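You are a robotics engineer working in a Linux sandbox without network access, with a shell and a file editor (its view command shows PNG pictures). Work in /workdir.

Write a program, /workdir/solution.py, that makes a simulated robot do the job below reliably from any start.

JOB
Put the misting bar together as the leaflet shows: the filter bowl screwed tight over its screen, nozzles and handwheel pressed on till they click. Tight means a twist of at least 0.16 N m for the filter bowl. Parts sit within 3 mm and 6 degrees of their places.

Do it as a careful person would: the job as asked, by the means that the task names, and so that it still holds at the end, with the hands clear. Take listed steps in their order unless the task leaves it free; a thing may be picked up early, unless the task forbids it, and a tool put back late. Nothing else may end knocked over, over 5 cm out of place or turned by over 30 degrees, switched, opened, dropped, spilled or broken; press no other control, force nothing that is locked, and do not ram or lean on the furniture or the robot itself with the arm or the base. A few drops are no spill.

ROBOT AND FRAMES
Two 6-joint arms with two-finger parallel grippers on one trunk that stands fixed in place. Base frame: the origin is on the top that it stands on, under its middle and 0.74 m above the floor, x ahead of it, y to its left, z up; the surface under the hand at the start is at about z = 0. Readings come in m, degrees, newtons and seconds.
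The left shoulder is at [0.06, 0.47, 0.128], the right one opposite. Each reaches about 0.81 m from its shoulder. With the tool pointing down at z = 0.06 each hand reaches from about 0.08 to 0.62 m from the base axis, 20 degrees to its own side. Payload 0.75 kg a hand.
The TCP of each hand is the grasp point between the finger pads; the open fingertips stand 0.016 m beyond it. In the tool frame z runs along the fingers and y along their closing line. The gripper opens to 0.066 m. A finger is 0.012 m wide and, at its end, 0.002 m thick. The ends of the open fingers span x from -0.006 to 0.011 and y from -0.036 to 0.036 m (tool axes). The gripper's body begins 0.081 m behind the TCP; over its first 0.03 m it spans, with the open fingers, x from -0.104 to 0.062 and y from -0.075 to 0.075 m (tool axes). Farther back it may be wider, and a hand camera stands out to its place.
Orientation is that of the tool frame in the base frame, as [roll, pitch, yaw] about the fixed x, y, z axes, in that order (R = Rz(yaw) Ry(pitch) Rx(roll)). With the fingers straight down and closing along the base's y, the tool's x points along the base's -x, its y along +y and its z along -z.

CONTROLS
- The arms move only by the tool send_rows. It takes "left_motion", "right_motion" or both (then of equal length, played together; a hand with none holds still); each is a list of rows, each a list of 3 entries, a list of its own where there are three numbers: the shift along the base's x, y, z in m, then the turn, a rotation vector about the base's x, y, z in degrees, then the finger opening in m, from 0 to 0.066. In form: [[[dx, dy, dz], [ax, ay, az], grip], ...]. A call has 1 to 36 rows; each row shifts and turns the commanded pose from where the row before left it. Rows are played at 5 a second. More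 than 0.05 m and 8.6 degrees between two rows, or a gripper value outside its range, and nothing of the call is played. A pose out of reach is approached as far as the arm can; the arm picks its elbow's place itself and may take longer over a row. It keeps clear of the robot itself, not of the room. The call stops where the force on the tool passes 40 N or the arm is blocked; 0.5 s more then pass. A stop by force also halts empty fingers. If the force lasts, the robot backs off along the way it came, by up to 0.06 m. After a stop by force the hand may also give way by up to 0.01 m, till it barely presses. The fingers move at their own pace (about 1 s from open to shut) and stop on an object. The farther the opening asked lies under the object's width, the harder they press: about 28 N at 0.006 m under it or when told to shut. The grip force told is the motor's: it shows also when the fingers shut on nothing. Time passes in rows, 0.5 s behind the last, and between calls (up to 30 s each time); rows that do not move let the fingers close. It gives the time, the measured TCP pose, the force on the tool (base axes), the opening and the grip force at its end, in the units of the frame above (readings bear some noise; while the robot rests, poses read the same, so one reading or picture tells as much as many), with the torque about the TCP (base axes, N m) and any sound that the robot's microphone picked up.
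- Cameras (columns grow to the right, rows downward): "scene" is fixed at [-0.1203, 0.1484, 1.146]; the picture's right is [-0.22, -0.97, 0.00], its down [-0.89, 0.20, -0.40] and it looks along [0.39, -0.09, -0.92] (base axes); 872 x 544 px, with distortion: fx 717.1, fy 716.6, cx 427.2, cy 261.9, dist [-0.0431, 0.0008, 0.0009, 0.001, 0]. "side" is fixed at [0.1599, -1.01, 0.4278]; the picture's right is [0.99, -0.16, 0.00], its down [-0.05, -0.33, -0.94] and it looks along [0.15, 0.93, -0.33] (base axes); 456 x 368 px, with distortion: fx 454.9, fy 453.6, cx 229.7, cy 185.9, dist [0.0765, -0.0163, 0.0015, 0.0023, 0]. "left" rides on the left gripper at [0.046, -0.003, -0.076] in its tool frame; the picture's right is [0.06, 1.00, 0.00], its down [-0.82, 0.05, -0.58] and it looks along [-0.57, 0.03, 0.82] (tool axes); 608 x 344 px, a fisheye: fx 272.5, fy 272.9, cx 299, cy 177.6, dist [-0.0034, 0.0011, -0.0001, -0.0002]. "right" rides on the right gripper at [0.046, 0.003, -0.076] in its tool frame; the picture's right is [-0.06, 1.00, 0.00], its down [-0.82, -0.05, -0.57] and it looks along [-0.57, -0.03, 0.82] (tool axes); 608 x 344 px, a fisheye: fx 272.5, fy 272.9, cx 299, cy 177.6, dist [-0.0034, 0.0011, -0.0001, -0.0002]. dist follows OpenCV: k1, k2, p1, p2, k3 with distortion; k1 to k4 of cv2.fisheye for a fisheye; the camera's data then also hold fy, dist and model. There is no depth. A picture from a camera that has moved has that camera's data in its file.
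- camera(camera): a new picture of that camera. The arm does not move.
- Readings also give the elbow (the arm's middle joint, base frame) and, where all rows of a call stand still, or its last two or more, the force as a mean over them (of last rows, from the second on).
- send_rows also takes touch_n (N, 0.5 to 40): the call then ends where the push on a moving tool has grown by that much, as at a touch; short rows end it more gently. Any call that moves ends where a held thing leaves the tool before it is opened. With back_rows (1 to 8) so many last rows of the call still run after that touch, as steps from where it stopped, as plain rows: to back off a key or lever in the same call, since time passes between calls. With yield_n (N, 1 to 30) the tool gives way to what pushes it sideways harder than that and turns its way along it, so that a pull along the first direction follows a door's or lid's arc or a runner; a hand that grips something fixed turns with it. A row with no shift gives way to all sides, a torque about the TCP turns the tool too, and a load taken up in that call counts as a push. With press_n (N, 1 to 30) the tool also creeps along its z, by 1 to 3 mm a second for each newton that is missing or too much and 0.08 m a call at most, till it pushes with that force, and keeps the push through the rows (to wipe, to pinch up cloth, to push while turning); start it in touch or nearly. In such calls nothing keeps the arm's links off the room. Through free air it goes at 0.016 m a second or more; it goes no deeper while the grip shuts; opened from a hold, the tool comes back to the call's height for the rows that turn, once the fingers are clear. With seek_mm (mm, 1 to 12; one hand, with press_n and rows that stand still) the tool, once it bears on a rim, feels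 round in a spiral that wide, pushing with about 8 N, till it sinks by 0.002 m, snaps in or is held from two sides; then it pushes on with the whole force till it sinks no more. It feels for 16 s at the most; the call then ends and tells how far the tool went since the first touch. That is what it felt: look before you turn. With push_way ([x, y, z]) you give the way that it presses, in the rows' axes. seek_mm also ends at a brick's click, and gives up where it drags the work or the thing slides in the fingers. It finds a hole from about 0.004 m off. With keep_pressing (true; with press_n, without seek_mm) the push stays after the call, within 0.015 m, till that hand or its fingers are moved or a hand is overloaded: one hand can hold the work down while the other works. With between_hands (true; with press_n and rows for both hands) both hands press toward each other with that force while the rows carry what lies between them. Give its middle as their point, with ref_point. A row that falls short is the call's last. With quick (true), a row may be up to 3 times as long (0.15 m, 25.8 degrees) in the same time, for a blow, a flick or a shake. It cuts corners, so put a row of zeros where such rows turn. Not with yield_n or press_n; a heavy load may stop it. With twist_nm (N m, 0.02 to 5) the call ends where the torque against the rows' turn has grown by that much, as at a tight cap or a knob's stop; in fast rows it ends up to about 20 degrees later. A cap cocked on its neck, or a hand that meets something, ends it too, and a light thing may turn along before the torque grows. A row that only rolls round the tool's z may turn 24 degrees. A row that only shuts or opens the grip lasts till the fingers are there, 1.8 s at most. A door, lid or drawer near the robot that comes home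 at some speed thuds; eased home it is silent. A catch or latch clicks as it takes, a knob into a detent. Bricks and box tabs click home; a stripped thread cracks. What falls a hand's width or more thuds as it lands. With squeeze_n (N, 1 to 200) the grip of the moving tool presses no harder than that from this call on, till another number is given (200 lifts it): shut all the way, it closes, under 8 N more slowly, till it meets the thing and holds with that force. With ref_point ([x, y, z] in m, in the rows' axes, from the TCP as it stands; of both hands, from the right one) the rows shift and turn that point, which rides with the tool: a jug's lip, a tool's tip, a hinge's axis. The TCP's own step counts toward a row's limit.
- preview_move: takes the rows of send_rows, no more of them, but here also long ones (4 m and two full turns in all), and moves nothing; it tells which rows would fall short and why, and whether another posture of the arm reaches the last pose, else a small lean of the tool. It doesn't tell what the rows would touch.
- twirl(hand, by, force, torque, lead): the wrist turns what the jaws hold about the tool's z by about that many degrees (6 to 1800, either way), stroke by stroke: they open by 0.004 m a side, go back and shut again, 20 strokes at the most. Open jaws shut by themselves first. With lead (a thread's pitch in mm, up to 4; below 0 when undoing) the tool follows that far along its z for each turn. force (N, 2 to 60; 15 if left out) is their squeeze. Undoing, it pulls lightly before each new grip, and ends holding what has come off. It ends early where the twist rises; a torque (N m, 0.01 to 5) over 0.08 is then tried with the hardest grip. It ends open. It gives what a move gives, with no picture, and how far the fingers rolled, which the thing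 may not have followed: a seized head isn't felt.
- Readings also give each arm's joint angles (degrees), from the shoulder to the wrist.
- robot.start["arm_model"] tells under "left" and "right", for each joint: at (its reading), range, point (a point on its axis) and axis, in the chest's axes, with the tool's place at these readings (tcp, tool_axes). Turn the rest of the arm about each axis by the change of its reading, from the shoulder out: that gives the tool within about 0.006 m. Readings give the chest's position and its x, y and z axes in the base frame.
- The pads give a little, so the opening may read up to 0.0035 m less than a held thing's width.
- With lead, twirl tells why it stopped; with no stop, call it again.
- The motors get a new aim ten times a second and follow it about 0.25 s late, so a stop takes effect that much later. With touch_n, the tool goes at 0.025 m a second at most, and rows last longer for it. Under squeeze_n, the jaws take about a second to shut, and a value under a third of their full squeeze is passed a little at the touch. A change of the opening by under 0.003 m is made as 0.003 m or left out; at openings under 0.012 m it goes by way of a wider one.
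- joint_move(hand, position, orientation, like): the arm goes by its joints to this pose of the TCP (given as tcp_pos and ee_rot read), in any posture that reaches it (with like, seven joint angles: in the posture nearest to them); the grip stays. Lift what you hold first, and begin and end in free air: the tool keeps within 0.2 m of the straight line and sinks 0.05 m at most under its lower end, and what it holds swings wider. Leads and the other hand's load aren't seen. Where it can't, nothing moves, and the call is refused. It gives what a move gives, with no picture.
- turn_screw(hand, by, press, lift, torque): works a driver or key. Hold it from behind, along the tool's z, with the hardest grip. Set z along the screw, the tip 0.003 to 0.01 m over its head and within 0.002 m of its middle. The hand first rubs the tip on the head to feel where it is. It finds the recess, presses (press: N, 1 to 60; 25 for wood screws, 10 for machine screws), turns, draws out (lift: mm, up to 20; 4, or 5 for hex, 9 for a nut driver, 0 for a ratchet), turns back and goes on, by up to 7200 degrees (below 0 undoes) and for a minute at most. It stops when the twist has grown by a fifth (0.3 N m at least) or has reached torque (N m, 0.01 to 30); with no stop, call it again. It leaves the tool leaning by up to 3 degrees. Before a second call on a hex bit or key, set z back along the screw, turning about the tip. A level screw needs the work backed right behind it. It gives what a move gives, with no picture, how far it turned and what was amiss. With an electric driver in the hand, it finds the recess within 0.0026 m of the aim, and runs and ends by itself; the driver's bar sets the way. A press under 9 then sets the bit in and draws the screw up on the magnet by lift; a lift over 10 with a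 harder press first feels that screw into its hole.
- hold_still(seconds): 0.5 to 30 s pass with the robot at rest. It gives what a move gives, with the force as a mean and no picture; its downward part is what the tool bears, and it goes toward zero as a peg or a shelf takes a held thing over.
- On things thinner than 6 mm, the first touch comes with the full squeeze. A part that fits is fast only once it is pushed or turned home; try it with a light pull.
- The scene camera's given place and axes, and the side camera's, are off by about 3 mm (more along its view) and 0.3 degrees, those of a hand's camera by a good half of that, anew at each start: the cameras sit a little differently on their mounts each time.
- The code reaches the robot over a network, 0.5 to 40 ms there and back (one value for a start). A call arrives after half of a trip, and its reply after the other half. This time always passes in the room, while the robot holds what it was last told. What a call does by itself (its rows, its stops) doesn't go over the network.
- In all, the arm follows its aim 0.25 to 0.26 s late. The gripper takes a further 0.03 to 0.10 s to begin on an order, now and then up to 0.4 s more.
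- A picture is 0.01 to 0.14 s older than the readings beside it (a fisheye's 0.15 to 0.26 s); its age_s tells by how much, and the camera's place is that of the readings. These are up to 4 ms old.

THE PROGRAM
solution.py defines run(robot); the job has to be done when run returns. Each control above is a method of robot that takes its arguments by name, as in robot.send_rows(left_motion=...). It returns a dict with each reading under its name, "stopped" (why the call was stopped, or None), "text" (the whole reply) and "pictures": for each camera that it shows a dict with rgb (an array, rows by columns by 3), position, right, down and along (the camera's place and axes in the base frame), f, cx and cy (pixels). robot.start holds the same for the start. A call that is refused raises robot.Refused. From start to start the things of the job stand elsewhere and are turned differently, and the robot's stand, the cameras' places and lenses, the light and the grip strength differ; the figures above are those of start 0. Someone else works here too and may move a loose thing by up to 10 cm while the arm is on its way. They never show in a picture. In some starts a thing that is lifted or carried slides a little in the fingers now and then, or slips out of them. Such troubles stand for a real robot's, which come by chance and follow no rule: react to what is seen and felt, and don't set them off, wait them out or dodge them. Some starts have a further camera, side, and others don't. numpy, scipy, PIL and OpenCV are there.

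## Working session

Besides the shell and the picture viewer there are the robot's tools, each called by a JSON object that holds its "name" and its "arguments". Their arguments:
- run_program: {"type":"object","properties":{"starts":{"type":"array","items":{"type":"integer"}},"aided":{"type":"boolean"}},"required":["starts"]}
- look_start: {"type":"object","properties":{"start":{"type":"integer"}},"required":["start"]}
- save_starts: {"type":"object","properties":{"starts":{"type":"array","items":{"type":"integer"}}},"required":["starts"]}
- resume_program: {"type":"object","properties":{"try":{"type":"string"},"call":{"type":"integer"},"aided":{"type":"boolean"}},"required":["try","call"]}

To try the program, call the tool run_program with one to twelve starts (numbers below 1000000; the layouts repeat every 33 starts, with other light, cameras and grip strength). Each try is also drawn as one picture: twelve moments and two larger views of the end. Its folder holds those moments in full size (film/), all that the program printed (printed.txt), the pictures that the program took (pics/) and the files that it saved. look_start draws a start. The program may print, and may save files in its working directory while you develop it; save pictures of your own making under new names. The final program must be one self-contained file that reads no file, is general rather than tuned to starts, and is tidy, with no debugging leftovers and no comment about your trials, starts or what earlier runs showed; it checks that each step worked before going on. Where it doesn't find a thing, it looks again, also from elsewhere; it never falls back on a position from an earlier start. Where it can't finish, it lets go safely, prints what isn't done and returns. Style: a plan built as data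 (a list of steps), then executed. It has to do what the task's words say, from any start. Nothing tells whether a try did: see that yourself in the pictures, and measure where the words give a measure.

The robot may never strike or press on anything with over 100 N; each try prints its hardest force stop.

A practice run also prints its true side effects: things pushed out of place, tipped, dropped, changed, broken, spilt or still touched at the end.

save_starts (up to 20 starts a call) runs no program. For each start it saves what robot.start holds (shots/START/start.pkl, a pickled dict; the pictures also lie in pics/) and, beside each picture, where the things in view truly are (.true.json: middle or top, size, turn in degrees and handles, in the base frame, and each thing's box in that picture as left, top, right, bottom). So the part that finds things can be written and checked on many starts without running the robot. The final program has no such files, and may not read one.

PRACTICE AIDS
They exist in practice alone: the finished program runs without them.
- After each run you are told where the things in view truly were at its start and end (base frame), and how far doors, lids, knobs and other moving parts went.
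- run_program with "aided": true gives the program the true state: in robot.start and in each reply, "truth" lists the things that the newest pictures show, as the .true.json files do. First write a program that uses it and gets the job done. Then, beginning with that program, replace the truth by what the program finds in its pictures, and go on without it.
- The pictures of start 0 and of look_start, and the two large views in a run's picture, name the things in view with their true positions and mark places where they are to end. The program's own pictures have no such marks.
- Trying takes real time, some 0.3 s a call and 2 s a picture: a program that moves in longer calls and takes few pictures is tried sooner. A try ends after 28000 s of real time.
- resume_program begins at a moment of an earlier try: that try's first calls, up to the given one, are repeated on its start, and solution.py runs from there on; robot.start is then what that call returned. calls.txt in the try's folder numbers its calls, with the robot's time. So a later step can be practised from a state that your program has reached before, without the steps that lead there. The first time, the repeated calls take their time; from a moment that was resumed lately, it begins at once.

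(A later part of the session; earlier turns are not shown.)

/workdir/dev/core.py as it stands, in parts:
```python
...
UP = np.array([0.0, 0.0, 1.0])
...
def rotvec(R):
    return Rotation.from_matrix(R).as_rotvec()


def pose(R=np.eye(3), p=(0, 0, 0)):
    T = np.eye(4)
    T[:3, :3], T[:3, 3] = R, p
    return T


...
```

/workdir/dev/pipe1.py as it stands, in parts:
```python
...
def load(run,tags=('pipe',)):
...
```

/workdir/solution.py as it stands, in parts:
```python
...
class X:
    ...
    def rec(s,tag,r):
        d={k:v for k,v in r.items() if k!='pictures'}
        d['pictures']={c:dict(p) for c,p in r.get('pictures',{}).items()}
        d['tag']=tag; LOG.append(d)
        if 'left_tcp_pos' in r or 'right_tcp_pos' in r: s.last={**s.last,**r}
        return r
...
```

```bash
cd /workdir; sed 's/  */ /g' runs/005_start0/printed.txt
```

```text
jm [-2. -4.8 -8.6] [-178.4, -0.6, -179.7] [-1.3, -3.1, -1.5] [-0.02, 0.01, 0.0] [62.3 19.1 76.9 -0.2 85.8 62. ] 
still [-1.8 -4.5 -8.7] [-178.4, -0.6, -179.8] [-0.6, -2.4, -1.0] [0.03, 0.02, 0.04] [62.3 19.1 76.8 -0.2 85.8 62.1] 
[1.5 0. 0. ] [-1.3 -4. -8.3] [-178.5, -0.6, -179.8] [-1.7, -2.2, -1.0] [0.03, -0.01, 0.02] [62.3 19.2 76.6 -0.2 85.8 62.1] 
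[3. 0. 0.] [-1. -3.2 -9. ] [-178.4, -0.6, -179.8] [-1.5, -2.4, -1.1] [-0.01, 0.01, -0.01] [62.3 19.4 76.4 -0.2 85.8 62.1] 
[4.5 0. 0. ] [ 0.6 -2.7 -9. ] [-178.5, -0.5, 180.0] [-1.5, -2.1, -0.7] [0.01, 0.0, -0.02] [62.1 19.5 76.2 -0.2 85.8 62.1] 
[6. 0. 0.] [ 1.4 -2.4 -8.8] [-178.6, -0.5, -180.0] [-0.4, -2.2, -0.8] [0.04, -0.01, -0.05] [62.1 19.7 76. -0.2 85.9 62.1] 
[7.5 0. 0. ] [ 3.9 -2.2 -8.7] [-178.6, -0.5, -180.0] [-1.0, -2.3, -1.3] [0.03, 0.0, 0.0] [61.8 20. 75.5 -0.2 86. 61.8] 
[9. 0. 0.] [ 4.3 -2.3 -8.9] [-178.6, -0.5, -180.0] [-2.2, -2.8, -0.1] [-0.01, -0.01, -0.04] [61.8 20. 75.5 -0.2 86. 61.7] 
[7.5 0. 0. ] [ 4.8 -2. -8.9] [-178.6, -0.5, -180.0] [-2.3, -2.1, -2.2] [0.02, 0.0, -0.02] [61.7 20. 75.5 -0.2 86. 61.7] 
[6. 0. 0.] [ 4.8 -2. -8.9] [-178.6, -0.5, -180.0] [-1.8, -1.3, -0.8] [0.02, 0.06, 0.04] [61.7 20. 75.5 -0.2 86. 61.7] 
[4.5 0. 0. ] [ 4.8 -2. -8.9] [-178.6, -0.5, -180.0] [-0.1, 0.0, 0.6] [-0.03, 0.05, 0.03] [61.7 20. 75.5 -0.2 86. 61.7] 
[3. 0. 0.] [ 4.6 -1.8 -8.9] [-178.6, -0.5, -180.0] [0.4, 1.2, 0.2] [-0.04, 0.01, 0.07] [61.8 20. 75.5 -0.2 86. 61.7] 
[1.5 0. 0. ] [ 3.3 -1.1 -8.8] [-178.6, -0.5, -180.0] [1.0, 0.1, 0.4] [-0.03, 0.01, 0.05] [61.9 20. 75.5 -0.2 86. 61.9] 
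[0. 0. 0.] [ 2.4 -0.9 -9.3] [-178.6, -0.5, -180.0] [2.0, 2.1, 0.9] [-0.04, 0.02, 0.06] [62.1 20. 75.5 -0.2 85.9 62.1] 
[-1.5 0. 0. ] [ 1.1 -1.1 -11. ] [-178.5, -0.6, -180.0] [1.6, 2.5, 0.5] [-0.03, 0.03, 0.02] [62.2 20. 75.9 -0.2 85.7 62.2] 
[-3. 0. 0.] [ -0.4 -0.8 -11.2] [-178.4, -0.6, -180.0] [1.5, 2.5, 0.9] [-0.02, 0.0, 0.04] [62.4 20. 76. -0.2 85.7 62.4] 
[-1.5 0. 0. ] [ -0.7 -0.8 -12.4] [-178.3, -0.7, -180.0] [0.4, 0.3, -0.7] [0.04, 0.0, 0.04] [62.4 20. 76.2 -0.2 85.7 62.4] 
[0. 0. 0.] [ -0.7 -0.8 -12.4] [-178.3, -0.7, -180.0] [1.0, 0.1, 0.7] [-0.01, -0.03, -0.03] [62.4 20. 76.2 -0.2 85.7 62.4] 
[0. 1.5 0. ] [ -0.7 -0.8 -12.3] [-178.3, -0.7, -180.0] [-0.5, -1.4, -1.8] [0.07, 0.0, -0.01] [62.4 20. 76.2 -0.2 85.7 62.4] 
[0. 3. 0.] [ -0.4 -0.3 -10.5] [-178.4, -0.6, -180.0] [-0.4, -3.1, -0.7] [0.02, -0.01, 0.02] [62.4 20. 75.8 -0.2 85.9 62.4] 
[0. 4.5 0. ] [-0.1 0.2 -9. ] [-178.6, -0.5, -180.0] [-1.6, -2.0, -0.9] [0.03, -0.01, 0.04] [62.4 20. 75.5 -0.2 86. 62.4] 
[0. 6. 0.] [ 0.6 1.8 -8.9] [-178.6, -0.5, -180.0] [-0.9, -2.3, -1.3] [0.02, 0.02, 0.03] [62.4 20.4 75. -0.2 86.2 62.4] 
[0. 7.5 0. ] [ 0.5 3.4 -8.9] [-178.6, -0.5, -180.0] [-0.7, -3.0, -0.5] [0.02, 0.01, 0.05] [62.6 20.6 74.5 -0.2 86.3 62.5] 
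[0. 9. 0.] [ 1.3 5.1 -8.3] [-178.6, -0.5, -180.0] [-1.3, -2.9, -0.8] [0.01, -0.02, 0.04] [62.6 21. 73.9 -0.2 86.6 62.6] 
[0. 7.5 0. ] [ 0.9 5.4 -8.4] [-178.6, -0.5, -180.0] [0.1, -0.2, 0.8] [-0.02, 0.03, 0.02] [62.6 21. 73.9 -0.2 86.5 62.6] 
[0. 6. 0.] [ 1.1 5.9 -8.7] [-178.8, -0.4, -180.0] [0.7, 1.2, 0.8] [-0.03, 0.0, -0.01] [62.6 21. 74. -0.2 86.3 62.6] 
[0. 4.5 0. ] [ 0.2 4.7 -10.8] [-178.5, -0.5, -180.0] [2.0, 1.3, 0.8] [-0.06, 0.05, 0.05] [62.6 21. 74.4 -0.2 86.3 62.6] 
[0. 3. 0.] [ 0. 3.7 -13. ] [-178.2, -0.7, 180.0] [2.0, 2.1, 0.7] [-0.02, 0.03, -0.01] [62.6 21. 74.8 -0.2 86.1 62.6] 
[0. 1.5 0. ] [ -1. 2.3 -14. ] [-178.1, -0.7, 180.0] [0.7, 2.4, 0.0] [-0.02, 0.04, -0.01] [62.6 20.8 75.3 -0.2 85.9 62.6] 
[0. 0. 0.] [ -1.4 1.5 -14.1] [-178.1, -0.7, 180.0] [0.9, 3.9, 0.0] [-0.05, 0.02, -0.02] [62.6 20.6 75.6 -0.2 85.8 62.6] 
[ 0. -1.5 0. ] [ -1.9 0.1 -14.5] [-178.1, -0.8, 180.0] [0.7, 3.3, 0.5] [-0.02, 0.0, -0.02] [62.6 20.3 76.1 -0.2 85.7 62.6] 
[ 0. -3. 0.] [ -1.6 -1.7 -13.8] [-178.1, -0.8, 179.9] [1.4, 2.4, -0.9] [-0.02, 0.01, -0.05] [62.5 20. 76.4 -0.2 85.7 62.5] 
[ 0. -1.5 0. ] [ -1.7 -1.9 -14.3] [-178.0, -0.8, 179.9] [1.8, 1.8, 0.0] [0.01, 0.03, -0.01] [62.5 20. 76.5 -0.2 85.6 62.5] 
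[0. 0. 0.] [ -1.7 -1.9 -14.3] [-178.0, -0.8, 179.9] [-1.1, -0.8, -0.9] [0.03, -0.01, -0.01] [62.5 20. 76.5 -0.2 85.6 62.5] 
[0. 0. 1.5] [ -2.2 -2.4 -14.2] [-177.9, -0.9, 179.9] [-1.1, -1.9, -1.0] [0.03, 0.0, 0.01] [62.5 20. 76.5 -0.2 85.8 62.5] 
[0. 0. 3.] [ -1.9 -2.1 -11.9] [-177.9, -0.8, 179.9] [0.5, -1.4, -1.4] [0.02, 0.0, 0.02] [62.5 20. 76.1 -0.2 86.2 62.5] 
[0. 0. 4.5] [ -2. -2.4 -11.5] [-177.8, -0.9, 179.9] [-0.3, -0.7, -0.9] [0.0, -0.03, 0.01] [62.5 20. 76. -0.2 86.3 62.5] 
[0. 0. 6.] [ -2.2 -2.4 -10. ] [-177.7, -0.9, 179.9] [0.7, -1.2, -1.5] [0.04, -0.05, 0.01] [62.5 20. 75.7 -0.2 86.8 62.5] 
[0. 0. 7.5] [-2.1 -1.9 -9.6] [-177.9, -0.9, 179.9] [0.7, -0.8, -1.1] [-0.04, -0.07, 0.02] [62.5 20. 75.6 -0.1 86.7 62.5] 
[0. 0. 9.] [-1.9 -2.1 -8.9] [-177.8, -0.9, 179.9] [0.1, -0.7, -0.7] [0.01, -0.06, -0.01] [62.5 20. 75.5 -0.1 86.9 62.5] 
[0. 0. 7.5] [-1.9 -2.1 -8.9] [-177.8, -0.9, 179.9] [-0.1, -0.4, -0.5] [0.0, -0.03, 0.01] [62.5 20. 75.5 -0.1 86.9 62.5] 
[0. 0. 6.] [-1.5 -1.2 -9. ] [-178.0, -0.8, 179.9] [1.0, 0.4, 0.3] [-0.05, 0.0, 0.0] [62.5 20. 75.5 -0.1 86.6 62.5] 
[0. 0. 4.5] [-1.3 -0.7 -9.1] [-178.2, -0.7, 179.9] [0.4, 3.0, 0.4] [-0.05, 0.0, 0.02] [62.5 20. 75.5 -0.1 86.4 62.5] 
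[0. 0. 3.] [-0.8 0.3 -9. ] [-178.5, -0.6, 179.9] [1.4, 2.2, 0.5] [-0.04, 0.01, -0.04] [62.5 20. 75.5 -0.1 86.1 62.5] 
[0. 0. 1.5] [-0.7 0.5 -9.6] [-178.6, -0.5, 179.9] [0.6, 2.7, 0.8] [-0.05, 0.01, -0.02] [62.5 20. 75.6 -0.1 85.9 62.5] 
[0. 0. 0.] [ -0.5 0.6 -10.8] [-178.6, -0.5, 179.9] [1.2, 2.5, 0.6] [-0.07, -0.01, -0.01] [62.5 20. 75.8 -0.1 85.6 62.5] 
[ 0. 0. -1.5] [ -0.6 0.5 -11.8] [-178.6, -0.5, 179.9] [2.0, 3.6, 0.7] [-0.04, -0.01, 0.0] [62.5 20. 76. -0.1 85.4 62.5] 
[ 0. 0. -3.] [ -0.7 0.4 -13.7] [-178.7, -0.5, 179.9] [0.7, 2.0, 1.7] [-0.04, 0.01, 0.0] [62.5 20. 76.4 -0.1 85. 62.5] 
[ 0. 0. -1.5] [ -0.7 0.4 -13.8] [-178.7, -0.5, 179.9] [0.6, 1.1, -0.2] [0.03, -0.01, -0.07] [62.5 20. 76.4 -0.1 85. 62.5] 
[0. 0. 0.] [ -0.9 -0.2 -14. ] [-178.5, -0.6, 179.9] [1.7, 1.6, 0.4] [0.02, -0.04, 0.03] [62.5 20. 76.4 -0.1 85.2 62.5] 
up [-1.3 -1.3 11.9] [-177.7, -1.0, 179.9] [-0.4, 0.1, -0.4] [0.02, -0.02, -0.02] [62.5 20. 71.5 -0.1 90.9 62.5] 
down [ -0.9 -0.4 -12.3] [-178.4, -0.6, 179.9] [0.6, 3.2, 1.0] [0.01, 0.02, -0.01] [62.5 20. 76.2 -0.1 85.5 62.5] 
up [-1.6 -1.7 10.8] [-177.7, -1.0, 179.9] [-0.3, -0.5, -1.4] [0.04, -0.04, -0.01] [62.5 20. 71.7 -0.1 90.8 62.5] 
down [ -0.3 1. -10.1] [-178.7, -0.5, 179.9] [0.7, 2.0, 0.4] [-0.02, 0.0, -0.01] [62.5 20. 75.7 -0.1 85.6 62.5] 
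up [-1.5 -1.5 10.6] [-177.7, -1.0, 179.9] [-0.2, 0.5, -0.9] [-0.01, -0.01, 0.0] [62.5 20. 71.8 -0.1 90.7 62.5] 
down [ -0.6 0.8 -11. ] [-178.7, -0.5, 179.9] [-0.6, 1.7, 0.8] [-0.06, 0.04, 0.01] [62.5 20. 75.9 -0.1 85.5 62.5] 
hold [ -0.6 0.8 -11. ] [-178.7, -0.5, 179.9] [1.1, 1.7, 0.2] [-0.06, 0.04, -0.01] [62.5 20. 75.9 -0.1 85.5 62.5] 
dither [ -0.8 -1.5 -11.5] [-178.5, -0.6, 179.9] [-0.8, -0.7, 0.0] [0.04, -0.03, 0.0] [62.4 19.8 76.4 -0.1 85.4 62.4] 
low [ 1. -1. -0.] [-179.6, -0.1, -179.9] [0.4, 0.7, 0.9] [-0.05, 0.0, -0.01] [ 73. 2.2 123.7 0. 54.5 72.9] 
touch [ 1.1 -0.7 -34. ] [-179.7, -0.1, -179.9] [1.5, 0.9, 3.8] [0.02, -0.03, -0.02] [7.310e+01 6.500e+00 1.262e+02 1.000e-01 4.750e+01 7.290e+01] stopped in row 9 (right hand): the force on the tool changed by as much as was asked; the commanded pose now lies on the row's line, as far along as the tool got
6.5, 0.0, 126.2, 0.1, 47.5, 72.9]
right_elbow: [0.0871, -0.3811, 0.4189]
right joints allow a turn about the tool's z of: [100.0, -240.0]
chest position: [0.0, 0.0002, 0.128]
chest axes: [[1.0, 0.0, 0.0], [0.0, 1.0, 0.0], [0.0, 0.0, 1.0]]
stopped in row 9 (right hand): the force on the tool changed by as much as was asked; the commanded pose now lies on the row's line, as far along as the tool got
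still [ 1.1 -0.7 -34. ] [-179.7, -0.1, -179.9] [2.1, 0.8, 3.9] [-0.02, 0.0, -0.03] [7.310e+01 6.500e+00 1.262e+02 1.000e-01 4.750e+01 7.290e+01] 
press [ 1.1 -0.7 -34. ] [-179.8, -0.1, -179.9] [-2.0, -6.2, 14.0] [-0.14, 0.04, -0.02] [7.310e+01 6.500e+00 1.263e+02 1.000e-01 4.740e+01 7.290e+01] 
right_mean force: [-1.51, -6.39, 14.68]
right_ft_torque: [-0.14, 0.04, -0.02]
right_opening: 0.0
right_grasp_force: 21.9
right_joint angles: [73.1, 6.5, 0.0, 126.3, 0.1, 47.4, 72.9]
right_elbow: [0.0871, -0.3811, 0.4189]
right joints allow a turn about the tool's z of: [100.0, -240.0]
chest position: [0.0, 0.0002, 0.128]
chest axes: [[1.0, 0.0, 0.0001], [0.0, 1.0, -0.0001], [-0.0001, 0.0001, 1.0]]
still [ 1.1 -0.7 -34. ] [-179.8, -0.1, -179.9] [-2.3, -7.4, 14.4] [-0.18, -0.01, 0.02] [7.310e+01 6.500e+00 1.263e+02 1.000e-01 4.740e+01 7.290e+01] 
push [ 1. -0.7 -34.1] [-179.9, 0.0, -179.9] [-4.4, -12.9, 29.4] [-0.32, 0.05, 0.0] [7.310e+01 6.500e+00 1.263e+02 1.000e-01 4.730e+01 7.290e+01] 
push [ 0.9 0.2 -34. ] [179.8, 0.0, -179.9] [0.7, 0.2, -0.4] [-0.01, -0.02, -0.01] [ 73.1 6.4 126.4 0.2 47. 72.9] stopped in row 2 (right hand): the force on the tool passed its limit at 49 N (the readings are from after the stop); the commanded pose is now the measured one
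push [ 1.1 1.4 -34.1] [179.4, 0.1, -179.9] [-1.5, -1.5, 6.3] [-0.07, 0.01, 0.0] [ 73.1 6.4 126.4 0.2 46.7 72.9] 
push [ 1.1 1.8 -34.2] [179.3, 0.1, -180.0] [-3.9, -7.2, 22.5] [-0.27, 0.02, -0.01] [ 73.1 6.4 126.4 0.2 46.5 72.9] 
push [ 1.1 1.4 -34.1] [179.3, 0.1, -180.0] [0.3, -0.5, 5.1] [-0.01, 0.01, -0.02] [ 73.1 6.4 126.5 0.2 46.5 72.9] stopped in row 2 (right hand): the force on the tool passed its limit at 42 N (the readings are from after the stop); the commanded pose is now the measured one
push [ 1. 0.1 -33.9] [179.4, 0.1, -180.0] [-1.0, -7.3, 12.3] [-0.21, -0.03, 0.0] [ 73. 6.3 126.6 0.2 46.6 72.9] 
push [ 1. 0.1 -34. ] [179.3, 0.1, -180.0] [-4.8, -13.4, 25.8] [-0.33, 0.02, -0.03] [ 73. 6.2 126.7 0.2 46.4 72.9] 
push [ 1.3 1.7 -33.9] [178.8, 0.1, 179.9] [0.5, 2.1, 1.8] [0.05, 0.0, -0.02] [ 73. 6.1 126.8 0.3 46. 72.9] stopped in row 2 (right hand): the force on the tool passed its limit at 48 N (the readings are from after the stop); the commanded pose is now the measured one
up [ 0.3 -1.2 58.8] [-179.9, -0.3, 180.0] [-0.1, -0.2, -2.4] [0.02, -0.01, 0.0] [ 73. -3.9 118.1 0.3 66.1 72.9] 
{'stopped': None, 'text': 'right hand would fall short: row 1 (row 1: joint 5 at its end (1 is at the shoulder); short by 0.311 m and 0.0 degrees; no clear posture reaches the last pose from here)', 'right hand would fall short': 'row 1 (row 1: joint 5 at its end (1 is at the shoulder); short by 0.311 m and 0.0 degrees; no clear posture reaches the last pose from here)', 'pictures': {}}
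```

```bash
cd /workdir
cat > dev/kin.py <<'EOF'
from core import *


def spin(axis, angle):
    return Rotation.from_rotvec(np.multiply.outer(angle, axis)).as_matrix()


def wrap(angle):
    return (angle + np.pi) % (2 * np.pi) - np.pi


class Chain:
    """The kinematics of one arm; joint angles are in radians, one row a posture."""

    def __init__(self, start, name):
        model = start["arm_model"][name]
        point = np.array(model["point"])
        upper = point[3] - point[1]
        self.sense = np.sign(model["axis"][0][2])
        self.shoulder = point[1] + np.round(start["chest position"], 3)
        self.upper, self.fore = np.linalg.norm(upper), np.linalg.norm(point[5] - point[3])
        self.hand = np.linalg.norm(model["tcp"] - point[5])
        heading = self.sense * np.radians(model["at"][0])
        self.crook = np.arctan2(upper[:2] @ [np.cos(heading), np.sin(heading)], upper[2]) - np.radians(model["at"][1])
        self.limits = np.radians(np.delete(model["range"], 2, 0))

    def forward(self, Q):
        """The joints' points and axes, and the tool's poses."""
        Q = np.atleast_2d(Q)
        roll, pitch = UP * self.sense, np.array([0.0, 1, 0])
        links = [(roll, 0 * UP), (pitch, self.upper * np.array([np.sin(self.crook), 0, np.cos(self.crook)])),
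                 (pitch, self.fore * UP), (roll, 0 * UP), (pitch, 0 * UP), (roll, self.hand * UP)]
        R, p = np.tile(np.eye(3), (len(Q), 1, 1)), np.tile(self.shoulder, (len(Q), 1))
        points, axes = [], []
        for angle, (axis, link) in zip(Q.T, links):
            points.append(p)
            axes.append(R @ axis)
            R = R @ spin(axis, angle)
            p = p + R @ link
        T = np.tile(np.eye(4), (len(Q), 1, 1))
        T[:, :3, :3], T[:, :3, 3] = R, p
        return np.stack(points, 1), np.stack(axes, 1), T

    def tool(self, q):
        return self.forward(q)[2][0]

    def jacobian(self, q):
        """Turn and shift of the tool (base axes) for each joint."""
        points, axes, T = (x[0] for x in self.forward(q))
        return np.c_[axes, np.cross(axes, T[:3, 3] - points)].T

    def inverse(self, T):
        """Postures for these tool poses, elbow up and wrist bent down, and the least room any joint has left."""
        T = np.reshape(T, (-1, 4, 4))
        w = T[:, :3, 3] - self.hand * T[:, :3, 2] - self.shoulder
        heading, far = np.arctan2(w[:, 1], w[:, 0]), np.linalg.norm(w, axis=1)
        bend = np.arccos(np.clip((far ** 2 - self.upper ** 2 - self.fore ** 2) / (2 * self.upper * self.fore), -1, 1))
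        lean = np.arccos(w[:, 2] / far) - np.arctan2(self.fore * np.sin(bend), self.upper + self.fore * np.cos(bend))
        W = (spin(UP, heading) @ spin([0, 1, 0], lean + bend)).transpose(0, 2, 1) @ T[:, :3, :3]
        Q = np.stack([self.sense * heading, lean - self.crook, bend + self.crook,
                      self.sense * np.arctan2(W[:, 1, 2], W[:, 0, 2]), np.arccos(np.clip(W[:, 2, 2], -1, 1)),
                      self.sense * np.arctan2(W[:, 2, 1], -W[:, 2, 0])], 1)
        return Q, self.room(Q)

    def room(self, Q):
        """How far (radians) postures keep from the joints' ends, a straight elbow and a straight wrist."""
        lo = np.maximum(self.limits[:, 0], [-9, -9, self.crook + 0.12, -9, 0.15, -9])
        return np.minimum(Q - lo, self.limits[:, 1] - Q).min(-1)

    def weight(self, Q):
        """Roughly the torque of gravity on each joint (N m)."""
        points, axes, T = self.forward(Q)
        masses = [(1, 0.8, (points[:, 1] + points[:, 2]) / 2), (2, 0.55, 0.4 * points[:, 2] + 0.6 * points[:, 4]),
                  (5, 0.7, points[:, 4] + T[:, :3, :3] @ [-0.02, 0, 0.09])]
        return sum((np.arange(6) <= last) * (np.cross(centre[:, None] - points, -9.81 * mass * UP) * axes).sum(2)
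                   for last, mass, centre in masses)

    def read(self, reply, name):
        """The posture that best fits all of a reply's readings."""
        q = np.radians(np.delete(reply[name + "_joint angles"], 2))
        T, R = self.tool(q), Rotation.from_euler("xyz", reply[name + "_ee_rot"], degrees=True).as_matrix()
        miss = np.r_[rotvec(R @ T[:3, :3].T), reply[name + "_tcp_pos"] - T[:3, 3]]
        J, w = self.jacobian(q), np.repeat([1 / 0.001, 1 / 0.0001], 3) ** 2
        return q + np.linalg.solve(J.T * w @ J + np.eye(6) / 0.0008 ** 2, J.T @ (w * miss))
EOF
cat > dev/mk.sh <<'EOF'
#!/bin/bash
# usage: mk.sh mod1 mod2 ... -> solution.py
cd /workdir/dev
python3 - "$@" <<'PY'
import sys,re
out=[]
for m in sys.argv[1:]:
    s=open(m+'.py').read()
    s=re.sub(r'^from \w+ import \*\n','',s,flags=re.M)
    out.append(s.strip('\n')+'\n')
open('/workdir/solution.py','w').write('\n\n'.join(out))
PY
python3 -m py_compile /workdir/solution.py
EOF
chmod +x dev/mk.sh; cat > dev/e1.py <<'EOF'
from kin import *
import pickle
def toolR(yaw=0,pitch=0,roll=0): return Rotation.from_euler('ZYX',[yaw,-pitch,roll],degrees=True).as_matrix()@np.diag([-1.,1,-1])
def run(robot):
    rng=np.random.default_rng(1); out=[]
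    for h,s in (('left',1),('right',-1)):
        c=Chain(robot.start,h); print(c.shoulder,c.upper,c.fore,c.hand,np.degrees(c.crook))
        T=pose(toolR(0),[.3,.4*s,.25]); robot.joint_move(hand=h,position=list(T[:3,3]),orientation=[180,0,180])
        qc=c.inverse(T)[0][0]
        def to(q1,n=None):
            nonlocal qc,T
            n=n or int(np.abs(q1-qc).max()/.06)+2
            Ts=c.forward(qc+np.linspace(0,1,n+1)[1:,None]*(q1-qc))[2]; rows=[]
            for t in Ts: rows.append([list(t[:3,3]-T[:3,3]),list(np.degrees(rotvec(t[:3,:3]@T[:3,:3].T))),.066]); T=t
            rows+=[[[0,0,0],[0,0,0],.066]]*2
            while rows: r=robot.send_rows(**{h+'_motion':rows[:36]}); rows=rows[36:]; assert not r['stopped'],r['stopped']
            q0=qc; qc=q1
            out.append((h,q0,q1,c.read(r,h),c.weight(q1)[0],c.jacobian(q1).T@np.r_[r[h+'_ft_torque'],r[h+'_ft_force']]))
        for k in range(7):
            while True:
                p=[rng.uniform(.2,.36),s*rng.uniform(0,.4),rng.uniform(.19,.22)]
                Q,room=c.inverse(pose(toolR(rng.uniform(-40,40)-s*30,rng.uniform(-10,45),rng.uniform(-20,20)),p))
                if room[0]>.1 and abs(Q[0,3])<1.3: break
            d=rng.choice([-1,1],6)*np.radians(3)
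            to(Q[0]); to(Q[0]-d,3); to(Q[0],3); to(Q[0]+d*.1,1); to(Q[0]+d*.2,1); to(Q[0]+d*.3,1); to(Q[0]-d*.5,1)
        to(c.inverse(pose(toolR(0),[.3,.4*s,.25]))[0][0])
    pickle.dump(out,open('fr.pkl','wb'))
EOF
dev/mk.sh core kin e1
```

```text
(no output)
```

{"name": "run_program", "arguments": {"starts": [0,2,40], "aided": true}}

```text
start 0: the program crashed; ended at 13 s after 9 calls; force stops 0; side effects: none; picture: runs/006_start0/film.png
truly, at the start (base frame, m): misting pipe middle [0.309, 0.015, 0.04], turned -86.0 degrees; black riser middle [0.435, -0.237, 0.053], turned -90.0 degrees; black riser middle [0.435, -0.289, 0.053], turned -90.0 degrees; black riser middle [0.435, -0.341, 0.053], turned -90.0 degrees; black riser middle [0.435, -0.393, 0.053], turned -90.0 degrees; filter screen middle [0.43, 0.265, 0.037], turned -90.0 degrees; orange mist nozzle middle [0.168, -0.244, 0.01], turned 127.0 degrees; orange mist nozzle middle [0.501, -0.48, 0.01], turned 104.0 degrees; orange mist nozzle middle [0.407, -0.138, 0.01], turned 46.0 degrees; orange mist nozzle middle [0.243, -0.244, 0.01], turned 162.0 degrees; filter bowl middle [0.43, 0.36, 0.04], turned 180.0 degrees; red handwheel middle [0.331, 0.402, 0.022], turned 57.0 degrees; seed cloth middle [0.326, -0.501, 0.024], its own corners [[0.227, -0.481, 0.014], [0.301, -0.509, 0.001], [0.419, -0.518, 0.001], [0.319, -0.46, 0.038]], 14% lying open; parts board middle [0.39, -0.315, 0.012], turned -90.0 degrees; parts board middle [0.39, 0.33, 0.004], turned -90.0 degrees
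truly, at the end (base frame, m): misting pipe middle [0.309, 0.015, 0.04], turned -86.0 degrees; black riser middle [0.435, -0.237, 0.053], turned -90.0 degrees; black riser middle [0.435, -0.289, 0.053], turned -90.0 degrees; black riser middle [0.435, -0.341, 0.053], turned -90.0 degrees; black riser middle [0.435, -0.393, 0.053], turned -90.0 degrees; filter screen middle [0.43, 0.265, 0.037], turned -90.0 degrees; orange mist nozzle middle [0.168, -0.244, 0.01], turned 127.0 degrees; orange mist nozzle middle [0.501, -0.48, 0.01], turned 104.0 degrees; orange mist nozzle middle [0.407, -0.138, 0.01], turned 46.0 degrees; orange mist nozzle middle [0.243, -0.244, 0.01], turned 162.0 degrees; filter bowl middle [0.43, 0.36, 0.04], turned 180.0 degrees; red handwheel middle [0.331, 0.402, 0.022], turned 57.0 degrees; parts board middle [0.39, 0.33, 0.004], turned -90.0 degrees; seed cloth middle [0.326, -0.501, 0.024], its own corners [[0.227, -0.481, 0.014], [0.301, -0.509, 0.001], [0.419, -0.518, 0.001], [0.319, -0.46, 0.038]], 14% lying open; parts board middle [0.39, -0.315, 0.012], turned -90.0 degrees
[0.06  0.47  0.128] 0.3058797803059235 0.30000818322172484 0.199742984858042 11.219779415836825
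Traceback (most recent call last):
  File "solution.py", line 314, in run
    to(Q[0]); to(Q[0]-d,3); to(Q[0],3); to(Q[0]+d*.1,1); to(Q[0]+d*.2,1); to(Q[0]+d*.3,1); to(Q[0]-d*.5,1)
    ~~^^^^^^
  File "solution.py", line 305, in to
    while rows: r=robot.send_rows(**{h+'_motion':rows[:36]}); rows=rows[36:]; assert not r['stopped'],r['stopped']
                                                                                     ^^^^^^^^^^^^^^^^
AssertionError: stopped in row 12 (left hand): the arm was blocked (upper arm on something outside); the commanded pose is now the measured one

start 2: the program crashed; ended at 14 s after 9 calls; force stops 0; side effects: none; picture: runs/006_start2/film.png
truly, at the start (base frame, m): misting pipe middle [0.246, 0.004, 0.04], turned -91.0 degrees; black riser middle [0.404, -0.249, 0.053], turned -92.0 degrees; black riser middle [0.402, -0.301, 0.053], turned -92.0 degrees; black riser middle [0.4, -0.353, 0.053], turned -92.0 degrees; black riser middle [0.397, -0.405, 0.053], turned -92.0 degrees; filter screen middle [0.371, 0.275, 0.037], turned -88.0 degrees; orange mist nozzle middle [0.309, -0.408, 0.018], turned -70.0 degrees; orange mist nozzle middle [0.195, -0.251, 0.01], turned 56.0 degrees; orange mist nozzle middle [0.352, -0.074, 0.01], turned 146.0 degrees; orange mist nozzle middle [0.455, -0.335, 0.018], turned -76.0 degrees; filter bowl middle [0.369, 0.37, 0.04], turned -178.0 degrees; red handwheel middle [0.285, 0.251, 0.022], turned 165.0 degrees; seed cloth middle [0.277, -0.5, 0.024], its own corners [[0.178, -0.481, 0.014], [0.252, -0.509, 0.001], [0.369, -0.518, 0.001], [0.269, -0.46, 0.038]], 14% lying open; parts board middle [0.356, -0.325, 0.012], turned -92.0 degrees; parts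 board middle [0.33, 0.339, 0.004], turned -88.0 degrees
truly, at the end (base frame, m): misting pipe middle [0.246, 0.004, 0.04], turned -91.0 degrees; black riser middle [0.404, -0.249, 0.053], turned -92.0 degrees; black riser middle [0.402, -0.301, 0.053], turned -92.0 degrees; black riser middle [0.4, -0.353, 0.053], turned -92.0 degrees; black riser middle [0.397, -0.405, 0.053], turned -92.0 degrees; filter screen middle [0.371, 0.275, 0.037], turned -88.0 degrees; orange mist nozzle middle [0.309, -0.408, 0.018], turned -70.0 degrees; orange mist nozzle middle [0.195, -0.251, 0.01], turned 56.0 degrees; orange mist nozzle middle [0.352, -0.074, 0.01], turned 146.0 degrees; orange mist nozzle middle [0.455, -0.335, 0.018], turned -76.0 degrees; filter bowl middle [0.369, 0.37, 0.04], turned -178.0 degrees; red handwheel middle [0.285, 0.251, 0.022], turned 165.0 degrees; parts board middle [0.33, 0.339, 0.004], turned -88.0 degrees; seed cloth middle [0.277, -0.5, 0.024], its own corners [[0.178, -0.481, 0.014], [0.252, -0.509, 0.001], [0.369, -0.518, 0.001], [0.269, -0.46, 0.038]], 14% lying open; parts board middle [0.356, -0.325, 0.012], turned -92.0 degrees; leaflet middle [0.548, 0.019, 0.133], turned -92.0 degrees
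[0.06  0.47  0.128] 0.30589710688399785 0.3000322316018731 0.19973847901693856 11.231790425760572
Traceback (most recent call last):
  File "solution.py", line 314, in run
    to(Q[0]); to(Q[0]-d,3); to(Q[0],3); to(Q[0]+d*.1,1); to(Q[0]+d*.2,1); to(Q[0]+d*.3,1); to(Q[0]-d*.5,1)
    ~~^^^^^^
  File "solution.py", line 305, in to
    while rows: r=robot.send_rows(**{h+'_motion':rows[:36]}); rows=rows[36:]; assert not r['stopped'],r['stopped']
                                                                                     ^^^^^^^^^^^^^^^^
AssertionError: stopped in row 11 (left hand): the arm was blocked (upper arm on something outside); the commanded pose is now the measured one

start 40: the program crashed; ended at 14 s after 9 calls; force stops 0; side effects: none; picture: runs/006_start40/film.png
truly, at the start (base frame, m): misting pipe middle [0.257, 0.016, 0.04], turned -89.0 degrees; black riser middle [0.385, -0.237, 0.053], turned -90.0 degrees; black riser middle [0.385, -0.289, 0.053], turned -90.0 degrees; black riser middle [0.385, -0.341, 0.053], turned -90.0 degrees; black riser middle [0.385, -0.393, 0.053], turned -90.0 degrees; filter screen middle [0.372, 0.274, 0.037], turned -92.0 degrees; orange mist nozzle middle [0.509, -0.424, 0.01], turned -130.0 degrees; orange mist nozzle middle [0.355, -0.074, 0.01], turned 74.0 degrees; orange mist nozzle middle [0.537, -0.256, 0.01], turned 32.0 degrees; orange mist nozzle middle [0.133, -0.259, 0.01], turned -55.0 degrees; filter bowl middle [0.376, 0.369, 0.04], turned 178.0 degrees; red handwheel middle [0.35, 0.115, 0.014], turned -77.0 degrees; seed cloth middle [0.277, -0.5, 0.024], its own corners [[0.178, -0.481, 0.014], [0.252, -0.509, 0.001], [0.369, -0.518, 0.001], [0.269, -0.46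, 0.038]], 14% lying open; parts board middle [0.34, -0.315, 0.012], turned -90.0 degrees; parts board middle [0.335, 0.34, 0.004], turned -92.0 degrees
truly, at the end (base frame, m): misting pipe middle [0.257, 0.016, 0.04], turned -89.0 degrees; black riser middle [0.385, -0.237, 0.053], turned -90.0 degrees; black riser middle [0.385, -0.289, 0.053], turned -90.0 degrees; black riser middle [0.385, -0.341, 0.053], turned -90.0 degrees; black riser middle [0.385, -0.393, 0.053], turned -90.0 degrees; filter screen middle [0.372, 0.274, 0.037], turned -92.0 degrees; orange mist nozzle middle [0.509, -0.424, 0.01], turned -130.0 degrees; orange mist nozzle middle [0.355, -0.074, 0.01], turned 74.0 degrees; orange mist nozzle middle [0.537, -0.256, 0.01], turned 32.0 degrees; orange mist nozzle middle [0.133, -0.259, 0.01], turned -55.0 degrees; filter bowl middle [0.376, 0.369, 0.04], turned 178.0 degrees; red handwheel middle [0.35, 0.115, 0.014], turned -77.0 degrees; parts board middle [0.335, 0.34, 0.004], turned -92.0 degrees; seed cloth middle [0.277, -0.5, 0.024], its own corners [[0.178, -0.481, 0.014], [0.252, -0.509, 0.001], [0.369, -0.518, 0.001], [0.269, -0.46, 0.038]], 14% lying open; parts board middle [0.34, -0.315, 0.012], turned -90.0 degrees; leaflet middle [0.53, 0.005, 0.133], turned -90.0 degrees
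[0.06  0.47  0.128] 0.30591743984284386 0.2999598306440381 0.1997404565930498 11.239122805466511
Traceback (most recent call last):
  File "solution.py", line 314, in run
    to(Q[0]); to(Q[0]-d,3); to(Q[0],3); to(Q[0]+d*.1,1); to(Q[0]+d*.2,1); to(Q[0]+d*.3,1); to(Q[0]-d*.5,1)
    ~~^^^^^^
  File "solution.py", line 305, in to
    while rows: r=robot.send_rows(**{h+'_motion':rows[:36]}); rows=rows[36:]; assert not r['stopped'],r['stopped']
                                                                                     ^^^^^^^^^^^^^^^^
AssertionError: stopped in row 13 (left hand): the arm was blocked (upper arm on something outside); the commanded pose is now the measured one
```

```bash
cd /workdir; cat runs/006_start0/printed.txt; cat > dev/fr.py <<'EOF'
import pickle,numpy as np
np.set_printoptions(linewidth=200,suppress=True,precision=2)
for s in (0,2,40):
  O=pickle.load(open(f'/workdir/runs/006_start{s}/fr.pkl','rb'))
  for h in ('left','right'):
    o=[x for x in O if x[0]==h][:-1]
    q0,q1,q,tau,tq=[np.array([x[i] for x in o]) for i in range(1,6)]
    e=np.degrees(q-q1); d=np.sign(q1-q0); k=np.arange(len(o))%7
    print(s,h)
    for j in range(6):
        m=np.isin(k,(2,3,4,5))
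        A=np.c_[tau[:,j],-d[:,j],-d[:,j]*abs(tau[:,j])]
        x=np.linalg.solve(A[m].T@A[m]+np.eye(3)*.02,A[m].T@e[m,j]); r=(e[:,j]-A@x)*d[:,j]
        B=np.c_[-np.radians(e[:,j]),tau[:,j]]; y=np.linalg.lstsq(B,tq[:,j],rcond=None)[0]
        print(' j',j,'tau %.1f..%.1f'%(tau[:,j].min(),tau[:,j].max()),'sag,b0,b1',x,'rms %.2f'%r[m].std(),'by kind',np.array([r[k==i].mean() for i in range(7)]),'K',y)
EOF
python3 dev/fr.py
```

```text
[0.06  0.47  0.128] 0.3058797803059235 0.30000818322172484 0.199742984858042 11.219779415836825
Traceback (most recent call last):
  File "solution.py", line 314, in run
    to(Q[0]); to(Q[0]-d,3); to(Q[0],3); to(Q[0]+d*.1,1); to(Q[0]+d*.2,1); to(Q[0]+d*.3,1); to(Q[0]-d*.5,1)
    ~~^^^^^^
  File "solution.py", line 305, in to
    while rows: r=robot.send_rows(**{h+'_motion':rows[:36]}); rows=rows[36:]; assert not r['stopped'],r['stopped']
                                                                                     ^^^^^^^^^^^^^^^^
AssertionError: stopped in row 12 (left hand): the arm was blocked (upper arm on something outside); the commanded pose is now the measured oneTraceback (most recent call last):
  File "/workdir/dev/fr.py", line 4, in <module>
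    O=pickle.load(open(f'/workdir/runs/006_start{s}/fr.pkl','rb'))
                  ~~~~^^^^^^^^^^^^^^^^^^^^^^^^^^^^^^^^^^^^^^^^^^^
FileNotFoundError: [Errno 2] No such file or directory: '/workdir/runs/006_start0/fr.pkl'
```

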